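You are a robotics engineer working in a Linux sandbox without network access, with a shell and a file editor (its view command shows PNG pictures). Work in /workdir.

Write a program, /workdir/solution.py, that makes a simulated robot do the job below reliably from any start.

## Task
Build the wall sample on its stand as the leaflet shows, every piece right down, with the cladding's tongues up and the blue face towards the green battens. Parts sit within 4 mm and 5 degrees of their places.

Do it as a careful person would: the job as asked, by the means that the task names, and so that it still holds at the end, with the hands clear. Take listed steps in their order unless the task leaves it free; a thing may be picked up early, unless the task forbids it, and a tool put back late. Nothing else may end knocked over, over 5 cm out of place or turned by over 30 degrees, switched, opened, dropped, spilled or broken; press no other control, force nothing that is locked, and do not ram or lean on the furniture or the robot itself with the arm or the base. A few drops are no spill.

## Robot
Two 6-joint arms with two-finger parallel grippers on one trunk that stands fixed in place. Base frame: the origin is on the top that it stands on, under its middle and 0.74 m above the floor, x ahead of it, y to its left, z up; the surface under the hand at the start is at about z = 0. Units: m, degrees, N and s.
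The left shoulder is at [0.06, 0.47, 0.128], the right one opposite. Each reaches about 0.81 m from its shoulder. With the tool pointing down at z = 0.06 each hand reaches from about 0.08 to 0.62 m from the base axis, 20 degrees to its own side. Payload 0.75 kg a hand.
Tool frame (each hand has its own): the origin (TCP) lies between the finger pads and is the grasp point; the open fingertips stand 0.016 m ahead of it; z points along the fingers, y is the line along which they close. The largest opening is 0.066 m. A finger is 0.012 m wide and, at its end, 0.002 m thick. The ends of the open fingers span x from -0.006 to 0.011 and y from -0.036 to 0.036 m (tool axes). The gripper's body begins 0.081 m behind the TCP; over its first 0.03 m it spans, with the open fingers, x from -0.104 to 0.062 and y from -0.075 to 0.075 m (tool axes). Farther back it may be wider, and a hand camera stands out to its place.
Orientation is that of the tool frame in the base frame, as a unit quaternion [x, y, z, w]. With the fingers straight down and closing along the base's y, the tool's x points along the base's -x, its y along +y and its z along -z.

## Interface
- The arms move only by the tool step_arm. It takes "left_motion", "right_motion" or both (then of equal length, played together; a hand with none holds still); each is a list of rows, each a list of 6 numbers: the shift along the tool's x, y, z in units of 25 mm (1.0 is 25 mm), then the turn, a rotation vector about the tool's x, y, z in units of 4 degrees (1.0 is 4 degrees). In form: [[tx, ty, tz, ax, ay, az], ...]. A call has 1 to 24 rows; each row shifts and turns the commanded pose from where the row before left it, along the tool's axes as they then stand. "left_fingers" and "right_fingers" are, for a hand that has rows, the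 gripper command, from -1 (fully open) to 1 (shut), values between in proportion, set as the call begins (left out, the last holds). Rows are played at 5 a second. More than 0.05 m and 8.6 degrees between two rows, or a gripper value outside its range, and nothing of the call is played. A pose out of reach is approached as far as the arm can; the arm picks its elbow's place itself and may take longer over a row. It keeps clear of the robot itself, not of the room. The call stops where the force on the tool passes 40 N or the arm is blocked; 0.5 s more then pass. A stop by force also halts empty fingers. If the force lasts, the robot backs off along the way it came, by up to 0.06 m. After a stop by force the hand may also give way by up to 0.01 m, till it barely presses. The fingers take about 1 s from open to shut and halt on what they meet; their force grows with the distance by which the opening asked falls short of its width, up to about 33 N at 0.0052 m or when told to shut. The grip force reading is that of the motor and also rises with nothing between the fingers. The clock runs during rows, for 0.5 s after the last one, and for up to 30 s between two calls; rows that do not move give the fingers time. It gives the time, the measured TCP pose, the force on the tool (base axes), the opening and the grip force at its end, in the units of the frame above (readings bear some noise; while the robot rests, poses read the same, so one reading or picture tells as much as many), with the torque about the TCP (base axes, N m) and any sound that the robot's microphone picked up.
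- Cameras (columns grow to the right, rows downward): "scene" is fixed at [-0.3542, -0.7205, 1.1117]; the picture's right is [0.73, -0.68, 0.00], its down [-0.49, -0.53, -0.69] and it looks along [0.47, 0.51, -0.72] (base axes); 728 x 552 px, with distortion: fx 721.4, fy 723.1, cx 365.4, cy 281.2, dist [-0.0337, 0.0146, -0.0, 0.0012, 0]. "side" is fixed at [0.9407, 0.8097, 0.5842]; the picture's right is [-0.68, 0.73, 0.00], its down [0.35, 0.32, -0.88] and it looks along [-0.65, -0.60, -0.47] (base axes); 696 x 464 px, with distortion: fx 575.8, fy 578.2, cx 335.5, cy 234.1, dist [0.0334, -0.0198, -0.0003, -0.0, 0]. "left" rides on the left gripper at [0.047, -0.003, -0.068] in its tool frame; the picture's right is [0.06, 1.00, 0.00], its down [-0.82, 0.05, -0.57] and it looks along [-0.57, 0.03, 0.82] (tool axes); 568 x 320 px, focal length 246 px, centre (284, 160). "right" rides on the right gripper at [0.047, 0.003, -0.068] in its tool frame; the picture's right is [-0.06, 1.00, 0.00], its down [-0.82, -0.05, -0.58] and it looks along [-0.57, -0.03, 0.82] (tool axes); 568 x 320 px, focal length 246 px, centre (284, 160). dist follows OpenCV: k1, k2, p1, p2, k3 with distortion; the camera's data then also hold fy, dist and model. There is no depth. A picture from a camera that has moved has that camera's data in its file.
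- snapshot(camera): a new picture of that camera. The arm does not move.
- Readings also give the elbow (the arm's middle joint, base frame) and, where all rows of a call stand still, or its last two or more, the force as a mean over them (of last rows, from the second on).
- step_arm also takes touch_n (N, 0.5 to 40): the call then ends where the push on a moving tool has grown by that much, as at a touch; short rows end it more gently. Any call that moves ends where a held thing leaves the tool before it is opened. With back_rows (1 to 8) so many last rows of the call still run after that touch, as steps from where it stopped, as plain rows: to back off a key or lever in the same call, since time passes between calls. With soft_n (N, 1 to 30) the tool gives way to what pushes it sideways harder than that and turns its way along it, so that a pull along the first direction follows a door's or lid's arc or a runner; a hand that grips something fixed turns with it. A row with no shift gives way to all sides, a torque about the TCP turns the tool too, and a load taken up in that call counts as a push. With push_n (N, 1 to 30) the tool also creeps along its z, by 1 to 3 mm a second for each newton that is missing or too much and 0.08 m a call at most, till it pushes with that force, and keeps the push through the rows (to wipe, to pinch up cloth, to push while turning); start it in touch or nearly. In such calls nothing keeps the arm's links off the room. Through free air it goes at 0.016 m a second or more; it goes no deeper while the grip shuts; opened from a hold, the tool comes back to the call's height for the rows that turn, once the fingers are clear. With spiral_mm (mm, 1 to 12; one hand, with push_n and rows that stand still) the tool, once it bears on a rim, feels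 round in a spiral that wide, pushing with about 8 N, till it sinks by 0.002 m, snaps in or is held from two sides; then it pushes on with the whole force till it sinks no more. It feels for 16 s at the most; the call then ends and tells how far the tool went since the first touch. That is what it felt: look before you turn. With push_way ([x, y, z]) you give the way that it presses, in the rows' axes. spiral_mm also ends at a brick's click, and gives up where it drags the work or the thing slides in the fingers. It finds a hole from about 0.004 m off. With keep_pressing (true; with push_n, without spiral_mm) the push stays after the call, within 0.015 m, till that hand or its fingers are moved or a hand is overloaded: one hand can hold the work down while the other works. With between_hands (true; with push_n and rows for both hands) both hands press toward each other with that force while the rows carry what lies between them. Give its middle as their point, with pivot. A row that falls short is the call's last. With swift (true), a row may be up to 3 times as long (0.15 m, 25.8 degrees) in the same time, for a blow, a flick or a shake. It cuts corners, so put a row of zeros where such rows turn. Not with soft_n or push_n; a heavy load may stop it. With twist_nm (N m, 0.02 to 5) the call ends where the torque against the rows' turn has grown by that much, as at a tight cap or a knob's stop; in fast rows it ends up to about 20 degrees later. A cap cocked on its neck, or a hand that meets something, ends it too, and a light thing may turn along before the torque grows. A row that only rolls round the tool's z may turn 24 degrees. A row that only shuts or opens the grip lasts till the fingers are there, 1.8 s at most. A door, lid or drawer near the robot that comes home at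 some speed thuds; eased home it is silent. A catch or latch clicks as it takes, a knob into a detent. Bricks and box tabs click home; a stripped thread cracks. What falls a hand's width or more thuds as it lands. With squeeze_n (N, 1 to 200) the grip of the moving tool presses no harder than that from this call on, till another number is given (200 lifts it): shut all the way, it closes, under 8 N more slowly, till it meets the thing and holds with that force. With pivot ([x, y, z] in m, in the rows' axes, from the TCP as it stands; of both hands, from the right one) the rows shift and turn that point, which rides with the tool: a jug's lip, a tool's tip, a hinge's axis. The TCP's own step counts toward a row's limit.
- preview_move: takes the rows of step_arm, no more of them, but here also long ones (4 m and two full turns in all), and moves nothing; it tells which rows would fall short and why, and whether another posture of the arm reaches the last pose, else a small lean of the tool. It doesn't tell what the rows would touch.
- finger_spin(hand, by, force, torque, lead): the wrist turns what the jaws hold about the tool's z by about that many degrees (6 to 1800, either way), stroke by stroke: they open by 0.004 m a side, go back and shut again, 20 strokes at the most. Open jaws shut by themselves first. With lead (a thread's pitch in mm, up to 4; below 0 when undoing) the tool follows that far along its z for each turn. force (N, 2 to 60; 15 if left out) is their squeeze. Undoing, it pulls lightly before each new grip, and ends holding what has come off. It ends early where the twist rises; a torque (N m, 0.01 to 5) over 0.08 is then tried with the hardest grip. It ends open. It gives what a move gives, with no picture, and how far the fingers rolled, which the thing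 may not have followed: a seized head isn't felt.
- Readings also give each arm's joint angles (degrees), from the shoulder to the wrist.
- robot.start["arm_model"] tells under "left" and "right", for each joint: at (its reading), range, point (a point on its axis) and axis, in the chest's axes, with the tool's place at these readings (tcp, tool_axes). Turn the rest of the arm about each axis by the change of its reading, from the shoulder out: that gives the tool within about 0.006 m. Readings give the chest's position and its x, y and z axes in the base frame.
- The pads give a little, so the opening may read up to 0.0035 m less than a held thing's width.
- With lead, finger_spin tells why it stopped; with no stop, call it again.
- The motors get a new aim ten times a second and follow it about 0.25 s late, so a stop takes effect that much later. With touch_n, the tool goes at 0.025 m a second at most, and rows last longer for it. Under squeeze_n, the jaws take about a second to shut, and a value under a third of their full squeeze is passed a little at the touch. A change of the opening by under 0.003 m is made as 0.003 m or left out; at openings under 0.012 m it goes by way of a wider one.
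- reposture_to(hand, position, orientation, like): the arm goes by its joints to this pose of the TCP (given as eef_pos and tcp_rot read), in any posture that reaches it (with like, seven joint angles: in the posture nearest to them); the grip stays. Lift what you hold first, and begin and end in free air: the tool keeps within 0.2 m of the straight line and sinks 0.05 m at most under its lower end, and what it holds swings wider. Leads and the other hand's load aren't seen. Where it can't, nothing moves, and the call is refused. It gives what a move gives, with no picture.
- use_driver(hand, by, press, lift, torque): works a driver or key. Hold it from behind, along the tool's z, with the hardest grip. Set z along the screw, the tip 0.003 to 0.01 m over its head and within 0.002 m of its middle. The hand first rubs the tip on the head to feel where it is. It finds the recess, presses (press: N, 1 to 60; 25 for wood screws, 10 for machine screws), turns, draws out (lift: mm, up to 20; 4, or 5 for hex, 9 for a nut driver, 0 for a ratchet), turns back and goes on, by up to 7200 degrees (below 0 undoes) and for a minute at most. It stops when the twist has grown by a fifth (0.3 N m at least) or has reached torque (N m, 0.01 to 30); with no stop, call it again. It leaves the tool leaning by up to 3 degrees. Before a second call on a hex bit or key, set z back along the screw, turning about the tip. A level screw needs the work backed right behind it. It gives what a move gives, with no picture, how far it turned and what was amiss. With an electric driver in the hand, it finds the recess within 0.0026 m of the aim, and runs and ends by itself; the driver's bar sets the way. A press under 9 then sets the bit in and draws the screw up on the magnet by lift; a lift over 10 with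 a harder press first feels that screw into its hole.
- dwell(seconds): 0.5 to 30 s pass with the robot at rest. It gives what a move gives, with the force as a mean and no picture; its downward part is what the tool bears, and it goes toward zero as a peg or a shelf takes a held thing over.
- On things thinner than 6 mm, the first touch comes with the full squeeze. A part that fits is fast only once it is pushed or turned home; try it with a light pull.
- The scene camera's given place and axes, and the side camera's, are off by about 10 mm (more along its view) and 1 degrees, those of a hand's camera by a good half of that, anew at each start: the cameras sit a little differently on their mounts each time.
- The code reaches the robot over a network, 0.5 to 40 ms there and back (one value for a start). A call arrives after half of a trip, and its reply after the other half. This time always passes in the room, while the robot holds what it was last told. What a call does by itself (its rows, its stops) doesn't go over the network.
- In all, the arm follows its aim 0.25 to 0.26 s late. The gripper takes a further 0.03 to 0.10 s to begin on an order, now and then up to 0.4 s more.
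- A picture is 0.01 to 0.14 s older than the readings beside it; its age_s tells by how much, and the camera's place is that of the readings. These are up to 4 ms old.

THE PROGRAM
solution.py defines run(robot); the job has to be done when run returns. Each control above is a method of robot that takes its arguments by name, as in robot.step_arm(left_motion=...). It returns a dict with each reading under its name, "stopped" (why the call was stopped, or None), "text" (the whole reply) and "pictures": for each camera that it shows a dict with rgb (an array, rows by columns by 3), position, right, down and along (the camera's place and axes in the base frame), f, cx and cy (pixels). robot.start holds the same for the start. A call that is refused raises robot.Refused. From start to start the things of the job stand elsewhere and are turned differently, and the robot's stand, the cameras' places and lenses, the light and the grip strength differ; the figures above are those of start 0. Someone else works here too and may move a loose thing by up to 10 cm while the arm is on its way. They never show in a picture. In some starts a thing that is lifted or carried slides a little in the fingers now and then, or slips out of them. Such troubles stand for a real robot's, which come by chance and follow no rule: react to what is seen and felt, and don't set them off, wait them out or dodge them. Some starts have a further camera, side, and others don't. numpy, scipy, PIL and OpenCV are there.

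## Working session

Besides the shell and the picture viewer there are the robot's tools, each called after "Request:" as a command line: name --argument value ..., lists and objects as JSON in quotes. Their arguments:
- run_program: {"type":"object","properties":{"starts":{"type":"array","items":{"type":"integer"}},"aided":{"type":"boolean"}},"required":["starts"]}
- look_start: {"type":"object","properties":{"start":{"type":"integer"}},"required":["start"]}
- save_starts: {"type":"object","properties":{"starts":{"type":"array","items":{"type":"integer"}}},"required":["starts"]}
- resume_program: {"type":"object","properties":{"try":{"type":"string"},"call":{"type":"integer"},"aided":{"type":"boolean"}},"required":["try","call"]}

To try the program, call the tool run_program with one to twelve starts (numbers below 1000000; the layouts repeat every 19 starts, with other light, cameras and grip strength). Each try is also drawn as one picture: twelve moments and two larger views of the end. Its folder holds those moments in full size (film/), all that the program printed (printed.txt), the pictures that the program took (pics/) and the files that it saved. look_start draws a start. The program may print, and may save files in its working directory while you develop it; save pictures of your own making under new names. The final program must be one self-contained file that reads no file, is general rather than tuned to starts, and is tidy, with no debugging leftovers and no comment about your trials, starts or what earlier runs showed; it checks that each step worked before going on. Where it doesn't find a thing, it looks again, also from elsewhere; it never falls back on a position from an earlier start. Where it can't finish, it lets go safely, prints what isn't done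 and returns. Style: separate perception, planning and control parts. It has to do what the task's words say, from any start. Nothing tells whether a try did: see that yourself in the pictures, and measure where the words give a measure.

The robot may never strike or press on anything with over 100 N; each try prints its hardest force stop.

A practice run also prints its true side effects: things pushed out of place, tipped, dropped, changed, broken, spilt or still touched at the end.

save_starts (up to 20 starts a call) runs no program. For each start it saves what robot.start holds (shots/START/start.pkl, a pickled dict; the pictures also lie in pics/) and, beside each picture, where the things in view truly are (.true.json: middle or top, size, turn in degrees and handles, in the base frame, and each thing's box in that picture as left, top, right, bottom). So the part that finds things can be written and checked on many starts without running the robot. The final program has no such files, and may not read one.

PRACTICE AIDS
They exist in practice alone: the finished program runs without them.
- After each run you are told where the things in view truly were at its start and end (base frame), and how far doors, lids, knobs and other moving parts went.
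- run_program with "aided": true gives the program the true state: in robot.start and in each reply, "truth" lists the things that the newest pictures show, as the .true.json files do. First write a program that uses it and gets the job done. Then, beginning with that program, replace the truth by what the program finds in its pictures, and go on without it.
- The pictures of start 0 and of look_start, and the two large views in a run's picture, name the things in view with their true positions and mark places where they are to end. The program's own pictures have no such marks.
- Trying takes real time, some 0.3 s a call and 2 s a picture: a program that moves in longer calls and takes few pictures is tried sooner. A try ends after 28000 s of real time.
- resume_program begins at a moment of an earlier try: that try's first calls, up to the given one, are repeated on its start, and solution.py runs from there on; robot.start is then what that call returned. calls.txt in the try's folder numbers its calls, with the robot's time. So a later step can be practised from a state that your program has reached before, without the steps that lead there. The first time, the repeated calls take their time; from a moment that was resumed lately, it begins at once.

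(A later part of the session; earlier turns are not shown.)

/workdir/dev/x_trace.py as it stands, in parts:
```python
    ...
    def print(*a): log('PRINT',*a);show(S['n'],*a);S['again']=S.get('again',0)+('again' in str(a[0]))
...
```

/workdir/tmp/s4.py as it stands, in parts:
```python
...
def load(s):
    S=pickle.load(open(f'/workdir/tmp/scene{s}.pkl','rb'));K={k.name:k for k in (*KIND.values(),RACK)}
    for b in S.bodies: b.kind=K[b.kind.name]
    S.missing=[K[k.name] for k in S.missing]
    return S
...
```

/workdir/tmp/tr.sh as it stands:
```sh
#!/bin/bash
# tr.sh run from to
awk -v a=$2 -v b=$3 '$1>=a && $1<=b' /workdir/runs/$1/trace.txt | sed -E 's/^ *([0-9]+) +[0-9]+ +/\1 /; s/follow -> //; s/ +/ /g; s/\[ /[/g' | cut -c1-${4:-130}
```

```bash
cd /workdir; for s in 16 3 12 5 4; do echo == $s; cat runs/016_start$s/printed.txt | cut -c1-150; grep -n "next_move -> batten" runs/016_start$s/trace.txt | cut -c1-150; done
```

```text
== 16
824 The wall sample is built.
calls 827 real 2212 cpu 209 t 1276.2
442: 343 1021 next_move -> batten left w25 lean0 cost9 at[421.  327.3 109.8] grasp[  0.   0. 110.] spot[368.4  55.6   0. ]
483: 372 1084 next_move -> batten right w38 lean30 cost4 at[370.1  59.2 153.9] grasp[ -6.   0. 154.] 
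569: 433 1213 next_move -> batten left w38 lean21 cost3 at[182.9 326.5 139.6] grasp[ -6.   0. 140.] 
== 3
480 Trying the batten again: it does not go in.
916 The wall sample is built.
calls 919 real 2406 cpu 228 t 1402.6
416: 327  945 next_move -> batten left w38 lean14 cost3 at[473.6 251.  147.6] grasp[ -6.   0. 148.] 
477: 372 1057 next_move -> batten left w38 lean34 cost9 at[335.7 401.7  47.2] grasp[ -6.   0. 154.] 
639: 494 1353 next_move -> batten left w38 lean21 cost2 at[453.7 526.4 140. ] grasp[ -6.   0. 140.] 
== 12
720 Trying the stud again: the fingers met something.
729 Trying the stud again: the fingers met something.
803 Trying the top plate again: the right arm stopped: stopped in row 11 (right hand): the held thing left the tool; the commanded pose is now the mea
895 The wall sample is built.
calls 900 real 2422 cpu 254 t 1395.6
462: 368 1131 next_move -> batten left w38 lean14 cost2 at[461.8 485.8 147.7] grasp[ -6.   0. 148.] 
530: 419 1251 next_move -> batten left w38 lean7 cost1 at[222.8 576.9 154.1] grasp[ -6.   0. 154.] 
== 5
525 Trying the batten again: it does not go in.
927 The wall sample is built.
calls 929 real 2450 cpu 271 t 1363.2
487: 371 1117 next_move -> batten left w38 lean0 cost2 at[314.1 585.4 153.9] grasp[ -6.   0. 154.] 
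559: 425 1244 next_move -> batten left w38 lean7 cost1 at[496.6 443.5 153.7] grasp[ -6.   0. 154.] 
697: 539 1515 next_move -> batten left w38 lean7 cost1 at[495.7 496.1 153.9] grasp[ -6.   0. 154.] 
== 4
139 Trying the strand board again: the left arm does not reach.
444 Trying the batten again: the fingers met something.
543 Trying the fibre board again: the right arm stopped: stopped in row 5 (right hand): the held thing left the tool; the commanded pose is now the me
867 Trying the top plate again: the right arm stopped: out of reach.
873 Trying the top plate again: the right arm stopped: out of reach.
877 Trying the top plate again: the right arm stopped: out of reach.
881 Trying the top plate again: the right arm stopped: out of reach.
885 Trying the top plate again: the right arm stopped: out of reach.
885 WATCHDOG
calls 885 real 2398 cpu 258 t 1344.6
461: 359 1127 next_move -> batten left w38 lean30 cost5 at[239.3 301.7 145.4] grasp[ -6.   0. 140.] 
571: 434 1292 next_move -> batten left w38 lean30 cost6 at[503.8 222.8 139.9] grasp[ -6.   0. 140.] 
588: 446 1325 next_move -> batten left w38 lean30 cost6 at[503.4 223.1 139.8] grasp[ -6.   0. 140.] 
```

```bash
cd /workdir; tmp/tr.sh 016_start5 440 500 130
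```

```text
440 lT n1 e[-0.1 -0.4 -1.1] dq[0 2 -1 -1 1 1] F[0 0 -6]
441 l n2 e[-0.7 -0.3 -0.5] dq[0 1 0 -2 2 3] F[1 0 -6]
442 see l batten n45 q 0.77/0.77 d [0.4 0.9 0.2 0.2 -0.2 0.1] err[1.5 1.1 -1.8] yaw-0.6 tilt 0.2/0
442 insert 
443 l n1 e[-2. -1.7 -1.4] dq[-12 -2 5 14 -4 -9] F[1 0 -6] q[-40 -10 75 -6 96 11]
444 l n1 e[-1.6 -1.8 0.7] dq[-6 2 -3 4 1 1] F[-6 6 -9] q[-52 -9 75 -7 97 13]
445 l n1 e[2.5 1.4 -1.5] dq[3 0 2 2 -1 -1] F[0 1 1] q[-55 -3 78 -5 92 13]
446 l n1 e[1.7 -0.3 -0.9] dq[1 2 -1 2 -2 1] F[1 -2 4] q[-56 5 82 -3 85 14]
446 post_observer 
447 fingers -> 66.0 reads 66.1 force 0.1
449 r n1 e[4.3 3.8 -13.2] dq[2 14 -1 -13 2 2] F[-4 -9 -8] q[62 4 70 27 74 91]
450 see l stand n55 q 0.66/0.61 d [0.4 0.6 0.3 0. -0.1 -0. ] 
450 see l batten n46 q 0.22/0.67 d [-1.9 -2.1 -1.1 -0.4 0.2 0. ] err[0.3 0.1 0.6] yaw-1.0 tilt 0.4/1
451 see r stand n134 q 0.61/0.61 d [-0.2 -0.5 0. -0.1 0. 0. ] 
451 see r batten n26 q 0.49/0.48 d [-0.3 -0.2 0.1 -0.1 0.1 0.5] err[0.2 0.2 0.8] yaw-0.5 tilt 0.4/1
452 l n1 e[-0.8 -0.3 1.3] dq[0 1 -4 -1 5 -2] F[1 -1 -3]
453 l n4 e[-0.1 -0.1 0.7] dq[-1 1 -3 1 3 0] F[2 -1 4]
454 see r stand n138 q 0.61/0.60 d [-0.1 -0. 0. 0. -0. 0.1] 
455 lT n1 e[-0. -1. 1.] dq[-1 0 -2 0 -1 -1] F[4 -6 9]
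456 see r stand n133 q 0.60/0.59 d [-0. -0.1 0.1 0. -0. -0. ] 
457 lT n1 e[0.1 -2. 9.7] dq[-1 -8 -7 -1 1 -1] F[1 -4 14]
458 see r stand n133 q 0.59/0.60 d [0.1 0. 0. -0. 0. 0. ] 
459 see r stand n133 q 0.59/0.59 d [0. -0. 0. -0. 0. 0.] 
460 lT n1 e[-0.5 -0.3 -1. ] dq[0 1 0 -2 0 -1] F[0 0 -7]
461 l n1 e[-0.7 0. -1.1] dq[0 -1 4 -2 -3 0] F[-7 8 -5]
462 l n1 e[-0.5 0. -1. ] dq[0 -2 4 -1 -4 0] F[-4 6 -4]
463 l n1 e[0.1 0.7 -0.3] dq[0 2 -2 1 5 -1] F[-4 5 -3]
464 l n1 e[0. -0.1 0.1] dq[0 1 -1 -1 1 0] F[6 -11 3]
465 see r stand n138 q 0.59/0.60 d [-0.1 0. 0.1 -0. 0. -0. ] 
466 lT n1 e[-0. -0.3 3. ] dq[0 -3 -2 -1 1 4] F[4 -6 6]
467 see r stand n135 q 0.60/0.59 d [-0.1 -0.1 0. -0. -0. 0. ] 
468 lT n1 e[1.5 -4. 11. ] dq[0 -9 -7 -2 -6 0] F[6 -5 16]
469 see r stand n134 q 0.59/0.59 d [0.1 -0. 0. 0. -0. -0. ] 
470 see r stand n133 q 0.60/0.60 d [0.1 0.1 0. 0. -0. -0. ] 
471 lT n1 e[-0.5 0.5 -1.1] dq[0 1 1 0 1 0] F[0 0 -6]
472 l n1 e[-0. 0.5 0.1] dq[0 -2 3 0 -3 0] F[-5 9 -5]
473 see r stand n136 q 0.60/0.59 d [-0.1 0.1 0. -0. -0. 0. ] 
474 lT n1 e[0.3 -0.8 2.5] dq[-1 -1 -3 1 1 -1] F[4 -5 10]
475 see r stand n133 q 0.59/0.59 d [0. -0.1 0. 0. -0. 0. ] 
476 lT n1 e[1.2 -4. 10.9] dq[-1 -6 -11 -2 -1 -1] F[1 -5 15]
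477 see r stand n129 q 0.59/0.58 d [0.1 0.1 0. -0. 0. 0. ] 
478 see r stand n129 q 0.59/0.59 d [0. -0. 0. -0. 0. -0.] 
479 lT n1 e[-0.3 0.3 -0. ] dq[1 2 -3 -2 5 2] F[-1 1 -6]
479 post_observer 
480 fingers -> 66.0 reads 66.1 force 0.0
482 r n1 e[-2.2 -1.1 0.7] dq[0 -1 1 3 6 -2] F[5 9 4] q[54 -5 96 55 60 80]
483 r n1 e[0.1 0. 0.4] dq[2 -2 4 9 -6 -6] F[5 6 2] q[45 -13 123 84 42 68]
484 l n1 e[0.8 -0.3 0.2] dq[1 0 -1 0 -1 -1] F[-6 8 -4]
485 l n1 e[0.3 0.2 0.2] dq[0 0 -1 2 1 -1] F[1 -1 0]
486 l n1 e[-1.6 -0.7 -1.5] dq[-1 0 3 -2 -2 2] F[4 -10 1]
487 l n1 e[0.4 1. 0.1] dq[0 0 -1 2 3 -2] F[-1 2 -4]
488 see r stand n92 q 0.64/0.65 d [-0.6 0.6 1. -0. 0.1 -0. ] 
488 see r batten n15 q 0.32/0.62 d [-25.3 2.3 3.1 0.6 10.4 -0.3] err[0.5 0.3 0. ] yaw-0.0 tilt 10.6/10
489 l n1 e[-0.1 -0.3 -0.3] dq[0 0 1 -1 -1 3] F[6 -10 2]
490 see r stand n93 q 0.65/0.64 d [-0.1 -0. 0.1 0. 0. 0. ] 
490 see r batten n16 q 0.57/0.57 d [-2.3 1. 0.4 0.3 0.9 -0.2] err[-0.5 0.1 0. ] yaw-0.5 tilt 0.9/1
491 l n1 e[-0.7 0.2 0.4] dq[1 -1 1 -4 0 -1] F[7 -10 2]
492 l n1 e[0.9 1.2 0.6] dq[1 -1 1 2 0 0] F[-4 6 -2]
493 l n1 e[-1. -1.2 0.6] dq[-2 0 -1 -1 0 -2] F[-2 6 -2]
494 l n1 e[0.4 0.4 0.4] dq[0 -1 0 1 0 1] F[2 -3 4]
495 see r stand n91 q 0.65/0.65 d [-0.1 0.2 0.1 0. 0. -0. ] 
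495 see r batten n16 q 0.56/0.56 d [-0.8 0.5 -0.2 0.1 0.3 -0.2] err[-1.5 1. 0.1] yaw-0.3 tilt 0.4/2
496 l n1 e[0.6 -0. -0.1] dq[0 1 -1 1 1 -3] F[4 -8 2]
497 see r stand n91 q 0.65/0.65 d [0. 0.1 0. 0. 0. -0. ] 
497 see r batten n16 q 0.60/0.60 d [-0.6 0.5 0. 0.1 0.2 -0.1] err[-1.2 1. -0.2] yaw-0.8 tilt 0.3/2
498 lT n1 e[0.4 -0. 3.5] dq[0 -3 -3 1 2 -1] F[3 -6 6]
499 see r stand n91 q 0.65/0.65 d [0. 0.1 0. 0. 0. -0. ] 
500 see r stand n91 q 0.66/0.66 d [-0. 0. 0. 0. 0. 0.] 
```

```bash
cd /workdir; cat dev/mock.py; cat tmp/s4.py; python3 - <<'EOF'
import json,glob
for s in (11,15):
    f=sorted(glob.glob(f'shots/{s}/pics/*scene.true.json'))[0];d=json.load(open(f))
    d=d if isinstance(d,list) else d.get('things',d)
    for t in d: print(s,t['name'],t.get('centre'),t.get('yaw'),t.get('tilt'))
EOF
```

```text
"""Runs the job on a perfect kinematic robot with perfect perception: tests planning only."""
import sys;sys.path[:0]=['/workdir/dev','/workdir/tmp']
from s4 import *
import traceback
class Mock:
    Refused=RuntimeError
    def __init__(s,start):
        s.start=start;s.pose={h:read_pose(start,h) for h in HANDS};s.open={h:.066 for h in HANDS};s.calls=0;s.pics=0;s.rows=0;s.width=0;s.worst=[]
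    def step_arm(s,**k):
        s.calls+=1
        for h in HANDS:
            if f'{h}_motion' in k:
                for r in k[f'{h}_motion']: s.pose[h]=s.pose[h]@pose_of(np.array(r)*Drive.ROW_UNITS);s.rows+=1
            if f'{h}_fingers' in k: s.open[h]=max(.033*(1-k[f'{h}_fingers']),s.width)
        r=dict(stopped=None,text='')
        for h in HANDS: r.update({f'{h}_eef_pos':s.pose[h][:3,3],f'{h}_tcp_rot':Rotation.from_matrix(s.pose[h][:3,:3]).as_quat(),f'{h}_gripper_width':s.open[h]})
        return r
def work(s,verbose=False):
    D=survey_log(s);R=Mock(D['start']);S=load(s);S.lost=[];S.rng=np.random.default_rng(int(os.environ.get('SEED',0)));out=[f'{s}:'];t0=time.time()
    sol.Scene=lambda start:S
    sol.print=lambda *a:out.append('<<'+' '.join(map(str,a))+'>>')
    Drive.PLAY=Drive.PLAY_BY_REACH=np.zeros(6)
    Drive.press=lambda d,tool,f:d.glide(tool)
    J=Job(R);K=J.skills
    for a in K.arms:
        a.q=mirrored(a.hand,PARKED);R.pose[a.hand]=link_frames(a.shoulder,a.q)[-1];K.drives[a].aim=R.pose[a.hand]
    def picture(arm):
        R.pics+=1;v=View(D['start']['pictures'][arm.hand],arm,S.other(arm));return imagined(v,arm.q)
    K.picture=picture;S.observe=lambda *a,**k:{};S.reconsider=lambda *a:None;J.survey=lambda:None;S.search=lambda v:[S.add(b.kind,b.pose(),FLAT) for b in list(S.lost)]
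    K.tour=lambda stops:[picture(K.arms[0])]
    def fr(views,body,pose): body.put(pose,FLAT,body.carrier);return 1
    S.find_released=fr
    g=K.grip
    def grip(m):
        R.width=m.width;g(m);R.width=0
        out.append(f"{m.body.kind.name[:2]}.{m.arm.hand[0].upper()}{m.width/MM:.0f}@{np.arccos(-m.tool()[2,2])/DEG:.0f}={m.cost:.0f}")
    K.grip=grip
    po=K.post_observer
    def post(arm,body,poses):
        po(arm,body,poses);o=S.other(arm);st=S.all_of(STAND)[0]
        out.append(f'[{expected_error(picture(o),body.kind,poses[-2],st,S.things(body,st))/MM:.1f}]')
    K.post_observer=post
    r0=sol.route
    def route(arm,a,b,carried,obs,*x):
        t=time.time();p=r0(arm,a,b,carried,obs,*x)
        if p is None or time.time()-t>3:
            pickle.dump((arm,a,b,carried,obs),open(f'/workdir/tmp/route_{s}_{R.calls}.pkl','wb'));out.append(f'(route {R.calls} {time.time()-t:.0f}s)')
        if p is None and os.environ.get('STOP'): raise Unfinished('route')
        if p is not None:
            P=np.array([a,*p]);g=clearance(arm,np.concatenate([np.linspace(u,v,40) for u,v in zip(P,P[1:])]),carried,obs)
            if g.min()<.012: out.append(f'(gap {g[0]/MM:.0f}/{g.min()/MM:.0f}/{g[-1]/MM:.0f})')
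        return p
    sol.route=route
    try: J.build();J.stand_clear()
    except Exception as e: out.append('FAIL '+(repr(e) if isinstance(e,Unfinished) else traceback.format_exc()))
    sol.route=r0
    return ' '.join(out)+f' calls {R.calls} rows {R.rows} pics {R.pics} {time.time()-t0:.0f}s'
if __name__=='__main__':
    from multiprocessing import Pool
    for o in Pool(2,maxtasksperchild=1).imap(work,list(map(int,sys.argv[1:])) or STARTS,1): print(o,flush=True)
import sys;sys.path[:0]=['/workdir/dev','/workdir/tmp']
from off import *
def load(s):
    S=pickle.load(open(f'/workdir/tmp/scene{s}.pkl','rb'));K={k.name:k for k in (*KIND.values(),RACK)}
    for b in S.bodies: b.kind=K[b.kind.name]
    S.missing=[K[k.name] for k in S.missing]
    return S
if __name__=='__main__':
  ims=[]
  for s in (5,11):
    D=survey_log(s);S=load(s);V=make_views(D,S.arms);vol=Volume(V)
    t=[t for t in truths(D) if t['name']=='leaflet'][0];print(t)
    for c,p in vol.candidates(LEAFLET,LEAFLET.rests[0],S.table,S.rng): print(round(c,2),vector_of(p)[[0,1,2,5]]/[MM,MM,MM,DEG])
    ims+=[((np.vstack([np.hstack([vol.solid[WHITE,l][100:][::-1,::-1]*.5+.5,1-vol.empty[l][100:][::-1,::-1]]) for l in (1,6,10)]).clip(0,1))[...,None]*[255,255,255]).astype(np.uint8)]
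    ims+=[draw(v,[(b.kind,b.pose()) for b in S.bodies]) for v in [V[i] for i in ((3,9,12) if s==5 else (24,25,27))]]
  mont(ims,'tmp/a.png',2)
11 sample stand [0.195, -0.086, 0.079] -100.0 0
11 plasterboard piece [0.285, 0.17, 0.066] -90.0 0
11 strand board piece [0.285, 0.23, 0.085] -90.0 0
11 fibre board piece [0.285, 0.11, 0.092] -90.0 0
11 treated batten [0.222, 0.402, 0.079] -146.0 0
11 tenoned stud [0.611, -0.263, 0.074] -138.0 0
11 treated batten [0.457, 0.348, 0.079] -64.0 0
11 tenoned stud [0.452, 0.078, 0.074] -168.0 0
11 insulation block [0.286, -0.587, 0.06] 77.0 0
11 top plate [0.272, -0.374, 0.015] 180.0 0
11 cladding board [0.237, -0.246, 0.023] -86.0 0
11 cladding board [0.024, -0.285, 0.023] -2.0 0
11 cladding board [0.402, -0.291, 0.023] 133.0 0
11 leaflet [0.644, 0.039, 0.133] -95.0 0
15 sample stand [0.287, 0.142, 0.079] 91.0 0
15 plasterboard piece [0.285, 0.37, 0.066] -90.0 0
15 strand board piece [0.285, 0.42, 0.085] -90.0 8
15 fibre board piece [0.285, 0.31, 0.092] -90.0 0
15 treated batten [0.193, 0.581, 0.079] -104.0 0
15 tenoned stud [0.387, -0.127, 0.074] 80.0 0
15 treated batten [0.434, 0.475, 0.079] 77.0 0
15 tenoned stud [0.475, -0.153, 0.074] 56.0 0
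15 insulation block [0.4, -0.355, 0.06] 1.0 0
15 top plate [0.079, -0.275, 0.015] -10.0 0
15 cladding board [0.216, -0.261, 0.023] 41.0 0
15 cladding board [0.172, -0.036, 0.023] -90.0 0
15 cladding board [0.164, -0.096, 0.023] -103.0 0
15 leaflet [0.623, 0.246, 0.133] -78.0 0
```

```bash
cd /workdir; tmp/tr.sh 016_start4 538 548 170; echo; tmp/tr.sh 016_start12 795 806 170;  grep -n "next_move -> top" runs/016_start12/trace.txt | cut -c1-150; grep -h "q 0\.[0-9]*/0\.[0-9]*" runs/016_*/trace.txt | awk '{split($8,a,"/"); if (a[2]-a[1]>0.15) print}' | grep -v leafle | sed -E 's/ +/ /g' | cut -c1-120 | head -50
```

```text
538 rT n1 e[-0.1 0.4 -0.2] dq[0 -2 5 3 -4 -3] F[0 -1 4]
539 rT n1 e[-0.9 0.3 0.6] dq[1 -1 2 2 -1 -2] F[1 1 4]
540 see r fibre n70 q 0.85/0.85 d [0.1 -0.1 0.1 0.1 0. -0.1] err[-1.2 -0.7 0.1] yaw0.1 tilt 0.3/0
541 fingers -> 0.0 reads 21.6 force 24.2
541 grip -> slid [0.5 0. -0.9 0. 0.1 0. ]
541 back_off 
542 rT n1 e[0.2 -0.4 -5.1] dq[0 2 3 -2 -2 -1] F[2 0 -7]
543 STOPPED stopped in row 5 (right hand): the held thing left the tool; the commanded pose is now the measured one
543 follow raised Setback('the right arm stopped: stopped in row 5 (right hand): the held thing left the tool; the commanded pose is now the measured one')
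543 back_off raised Setback('the right arm stopped: stopped in row 5 (right hand): the held thing left the tool; the commanded pose is now the measured one')
543 take raised Setback('the right arm stopped: stopped in row 5 (right hand): the held thing left the tool; the commanded pose is now the measured one')
543 PRINT Trying the fibre board again: the right arm stopped: stopped in row 5 (right hand): the held thing left the tool; the commanded pose is now the measured one.
543 recover 
543 let_go 
544 fingers -> 22.0 reads 22.0 force 0.1
544 back_off 
545 rT n1 e[-0. 0.2 -0.4] dq[0 0 1 -1 -1 1] F[3 3 -2]
546 r n3 e[0.4 0.6 -2.1] dq[0 2 1 1 -2 -5] F[-12 -10 -4]
546 seat fibre board
546 lose fibre board
546 seat -> False
548 tour 

795 see r top pl n79 q 0.63/0.66 d [0.4 0.4 0.4 -0.3 -0.2 -0.2] err[0.2 -3. 1.1] yaw-1.1 tilt 0.2/0
796 see r top pl n78 q 0.66/0.71 d [0.3 0.1 0.1 0.1 0.1 0.4] err[-0.1 -3. 1.2] yaw-0.7 tilt 0.2/0
797 rT n1 e[-0.2 -0.2 -0.2] dq[1 0 0 -1 1 2] F[1 1 3]
798 see r top pl n78 q 0.66/0.67 d [-0.2 0.5 0.1 -0. -0. -0.1] err[0. -3.6 1.2] yaw-0.8 tilt 0.2/0
799 fingers -> 0.0 reads 57.1 force 30.8
799 grip -> slid [0.8 0. -0.4 0. 0. -0. ]
799 back_off 
800 rT n1 e[0.1 -0.1 -0.8] dq[0 3 -1 0 1 2] F[0 0 -8]
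801 r n2 e[-0.1 0.9 0.9] dq[1 -1 -1 0 0 1] F[2 2 -5]
802 see r top pl n66 q 0.62/0.62 d [0.2 -0.3 0.5 0.1 -0.1 0.4] err[-1.4 -3.1 1.8] yaw-0.5 tilt 0.3/0
802 set_down 
803 STOPPED stopped in row 11 (right hand): the held thing left the tool; the commanded pose is now the measured one
803 follow raised Setback('the right arm stopped: stopped in row 11 (right hand): the held thing left the tool; the commanded pose is now the measured one')
803 set_down raised Setback('the right arm stopped: stopped in row 11 (right hand): the held thing left the tool; the commanded pose is now the measured one')
803 PRINT Trying the top plate again: the right arm stopped: stopped in row 11 (right hand): the held thing left the tool; the commanded pose is now the measured one.
803 recover 
803 let_go 
804 fingers -> 58.0 reads 58.2 force 0.1
804 back_off 
805 rT n1 e[-0.6 -0.3 -1.3] dq[0 3 0 2 2 -1] F[0 2 -4]
806 r n4 e[-0.2 -1.7 -1.7] dq[1 0 3 -2 1 -2] F[1 0 -6]
806 seat top plate
806 lose top plate
806 seat -> False
1044: 790 2106 next_move -> top plate right w58 lean0 cost14 at[ 144.6 -211.    21.1] grasp[ 0.  0. 21.] spot[253.6 -70.9   0. ]
1098: 829 2231 next_move -> top plate right w58 lean0 cost13 at[ 157.6 -176.7   21.1] grasp[ 0.  0. 21.] spot[276.9 -64.6   0. ]
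1130: 852 2291 next_move -> top plate left w58 lean0 cost4 at[277.8 -66.5  21. ] grasp[ 0.  0. 21.] 
 96 484 see r plaste n39 q 0.19/0.68 d [-0.9 7.1 1.4 3.9 0.8 0.5] err[1.2 0.7 0.4] yaw-0.1 tilt 3.7/4
 140 596 see l strand n24 q 0.34/0.79 d [ 0.1 0.4 -6.2 0.3 0. 0.3] err[1.7 1.2 0.3] yaw-0.3 tilt 0.6/1
 394 1198 see l batten n42 q 0.48/0.77 d [ 3.1 0.4 -0.8 0.1 -1.9 0. ] err[ 0.3 0.4 -0.3] yaw-0.0 tilt 1.6/1
 442 1322 see l batten n50 q 0.17/0.48 d [-26.1 0. -7.9 0. 8.5 0.1] err[-4.9 2.2 3.3] yaw-0.7 tilt 8.9/7
 576 1633 see l insula n81 q 0.44/0.61 d [-0.6 -0.2 -6.6 -0.1 -0.1 -0.2] err[ 0.4 -0. -0.7] yaw-0.9 tilt 0.3/1
 577 1634 see r insula n31 q 0.53/0.71 d [-2.7 1. 4.5 0.2 1.2 -0.2] err[-0. 0.4 3.4] yaw-1.1 tilt 0.9/1
 585 1649 see r insula n34 q 0.56/0.77 d [-0.4 0.1 -6.4 -0.2 0.6 -0. ] err[-0.2 0.3 3.1] yaw-1.2 tilt 0.5/0
 751 2023 see l stud n83 q 0.32/0.59 d [-1. -0.8 -5.8 0.1 0.1 -0.1] err[-0.3 1.6 -0.1] yaw-0.9 tilt 0.4/1
 89 431 see l plaste n34 q 0.67/0.84 d [-1.2 -1.6 -1.5 0.4 0.5 0.1] err[ 0.1 -2.8 2. ] yaw0.0 tilt 0.5/1
 99 449 see r plaste n23 q 0.43/0.70 d [0.2 6.1 1.4 3.4 0.1 0.6] err[0.5 0.3 0. ] yaw0.3 tilt 3.2/3
 141 559 see l strand n36 q 0.42/0.67 d [-2.3 -2.7 -1.1 0.1 0.5 0. ] err[-1.9 -0.8 0.9] yaw0.1 tilt 0.2/1
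 221 727 see r claddi n149 q 0.29/0.46 d [-1.1 4.2 4.7 2.5 -0.1 -0.3] err[-0.1 2.9 5.4] yaw-0.5 tilt 2.9/0
 222 728 see l claddi n112 q 0.42/0.60 d [ 0.3 -5.4 -5.5 -4. -0.6 0.2] err[-0.3 -0.3 0. ] yaw-0.2 tilt 1.2/0
 256 807 see r insula n31 q 0.47/0.62 d [-1.3 -3.3 1.1 0.5 0.8 -0.2] err[ 1.6 0.7 -0.9] yaw-0.2 tilt 1.2/0
 303 926 see r insula n21 q 0.36/0.59 d [ 2.6 3.2 -0.3 -0.6 -0.6 1.1] err[-1.8 -2.7 -0.8] yaw0.8 tilt 0.3/0
 396 1143 see r batten n41 q 0.52/0.73 d [ 5.6 -0.3 1.2 0. -2.5 -0. ] err[ 0.4 -1.3 0.4] yaw0.2 tilt 2.3/1
 508 1415 see l fibre n46 q 0.05/0.79 d [ 0.4 -4.4 1.8 -1.6 0.3 -0.3] err[-1.6 1.4 2.3] yaw-0.1 tilt 2.1/1
 98 429 see r plaste n24 q 0.58/0.80 d [-0.8 4.7 1.3 2.6 0.6 0.2] err[ 0.9 -0.3 0.5] yaw-0.1 tilt 2.3/2
 351 1013 see l batten n50 q 0.26/0.75 d [-3.6 1.6 -1. 0.5 0.1 0. ] err[-1.9 -0.7 1.7] yaw0.1 tilt 0.5/1
 487 1338 see l batten n30 q 0.57/0.87 d [-1.2 -3. 2. -0.5 0.7 0. ] err[-1. -2.5 0.4] yaw-0.1 tilt 1.7/2
 522 1423 see l batten n44 q 0.29/0.59 d [11.9 0.1 -0.5 -0.1 -3.4 -0.1] err[ 6. -2.3 -1. ] yaw-0.1 tilt 3.1/1
 641 1692 see r insula n53 q 0.41/0.76 d [-0.8 0.5 3.2 0.6 0.6 0. ] err[-2.1 -0.6 2.1] yaw-0.2 tilt 0.5/2
 673 1773 see l insula n58 q 0.31/0.64 d [-0.2 -0.7 1.9 -0.2 -1.4 -0.1] err[-2.1 0.1 -0.3] yaw0.1 tilt 1.2/1
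 752 1975 see r stud n68 q 0.48/0.64 d [-4.2 0.1 1.8 0.1 1.6 -0.1] err[-2. 0.1 1.4] yaw0.2 tilt 1.1/0
 87 488 see l plaste n21 q 0.55/0.91 d [-0.3 0.2 -4.9 0.1 0.5 0.2] err[0.3 0.1 0. ] yaw0.2 tilt 0.7/1
 95 503 see r plaste n30 q 0.23/0.57 d [-1.3 7.3 1.1 4. 1. 0.4] err[ 0.5 -0.5 -0.1] yaw-0.2 tilt 4.0/4
 139 611 see r strand n62 q 0.43/0.60 d [ 1.8 9.2 -2. 5.5 -0. -0.5] err[-1.2 -1.6 -1.2] yaw-0.4 tilt 5.1/4
 144 639 see l strand n23 q 0.38/0.64 d [ 1.3 -9.9 -0.8 -3.8 -0.7 0. ] err[ 2.2 -2. 0.2] yaw0.7 tilt 4.9/5
 385 1194 see l batten n46 q 0.48/0.69 d [ 2.6 0.9 -3. 0.2 -1.8 0. ] err[0.3 0.1 1.2] yaw0.7 tilt 1.9/0
 472 1394 see l batten n46 q 0.59/0.81 d [ 5.8 -0. -2.3 -0.1 -2.8 0. ] err[1. 0.6 0.9] yaw-0.1 tilt 2.3/1
 623 1777 see r fibre n44 q 0.49/0.78 d [-1.7 -0.8 0.7 -0.3 0.2 -0. ] err[-1.9 -1. 0.1] yaw-0.1 tilt 0.6/0
 747 2075 see r stud n58 q 0.36/0.57 d [-0. -2.5 0.3 -0.5 -0.1 -0.2] err[ 0.8 -1.9 -1.2] yaw0.0 tilt 0.6/1
 89 470 see l plaste n18 q 0.45/0.95 d [ 0.1 -0.8 5.8 -0.4 0. 0.2] err[ 2.4 -1. 8.2] yaw0.2 tilt 0.3/1
 97 484 see r plaste n18 q 0.22/0.77 d [-0.5 9.1 1.3 5.5 0.4 0.2] err[1.6 0.8 1.7] yaw-0.1 tilt 5.0/5
 121 538 see l strand n62 q 0.24/0.62 d [-12.1 0.6 -1.7 0.1 0.3 -0.2] err[-4.5 3.3 0.8] yaw-0.6 tilt 8.3/4
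 351 1073 see l claddi n66 q 0.29/0.70 d [ 0. -2.6 1. -5.8 -0. 0.4] err[ 1.4 -0. 0.4] yaw0.3 tilt 5.9/6
 396 1194 see l batten n41 q 0.35/0.57 d [-1.4 -1.1 -1.6 -0.3 0.3 -0. ] err[0.3 0.3 0.2] yaw0.1 tilt 1.0/1
 450 1309 see l batten n46 q 0.22/0.67 d [-1.9 -2.1 -1.1 -0.4 0.2 0. ] err[0.3 0.1 0.6] yaw-1.0 tilt 0.4/1
 488 1386 see r batten n15 q 0.32/0.62 d [-25.3 2.3 3.1 0.6 10.4 -0.3] err[0.5 0.3 0. ] yaw-0.0 tilt 10.6/10
 666 1799 see r insula n79 q 0.27/0.57 d [ 1. -1.9 4.1 -1.6 -0.1 -0.2] err[ 0.3 -0.9 8.9] yaw0.5 tilt 2.5/2
 85 409 see l plaste n33 q 0.67/0.92 d [ 1. 0.4 -0.3 -1. -0.1 0.1] err[0.4 0.5 0.8] yaw-0.2 tilt 0.9/0
 96 428 see r plaste n37 q 0.28/0.80 d [-0.5 7.2 0.5 4.2 0.3 0.1] err[0.1 0.3 0.9] yaw-0.3 tilt 3.8/4
```

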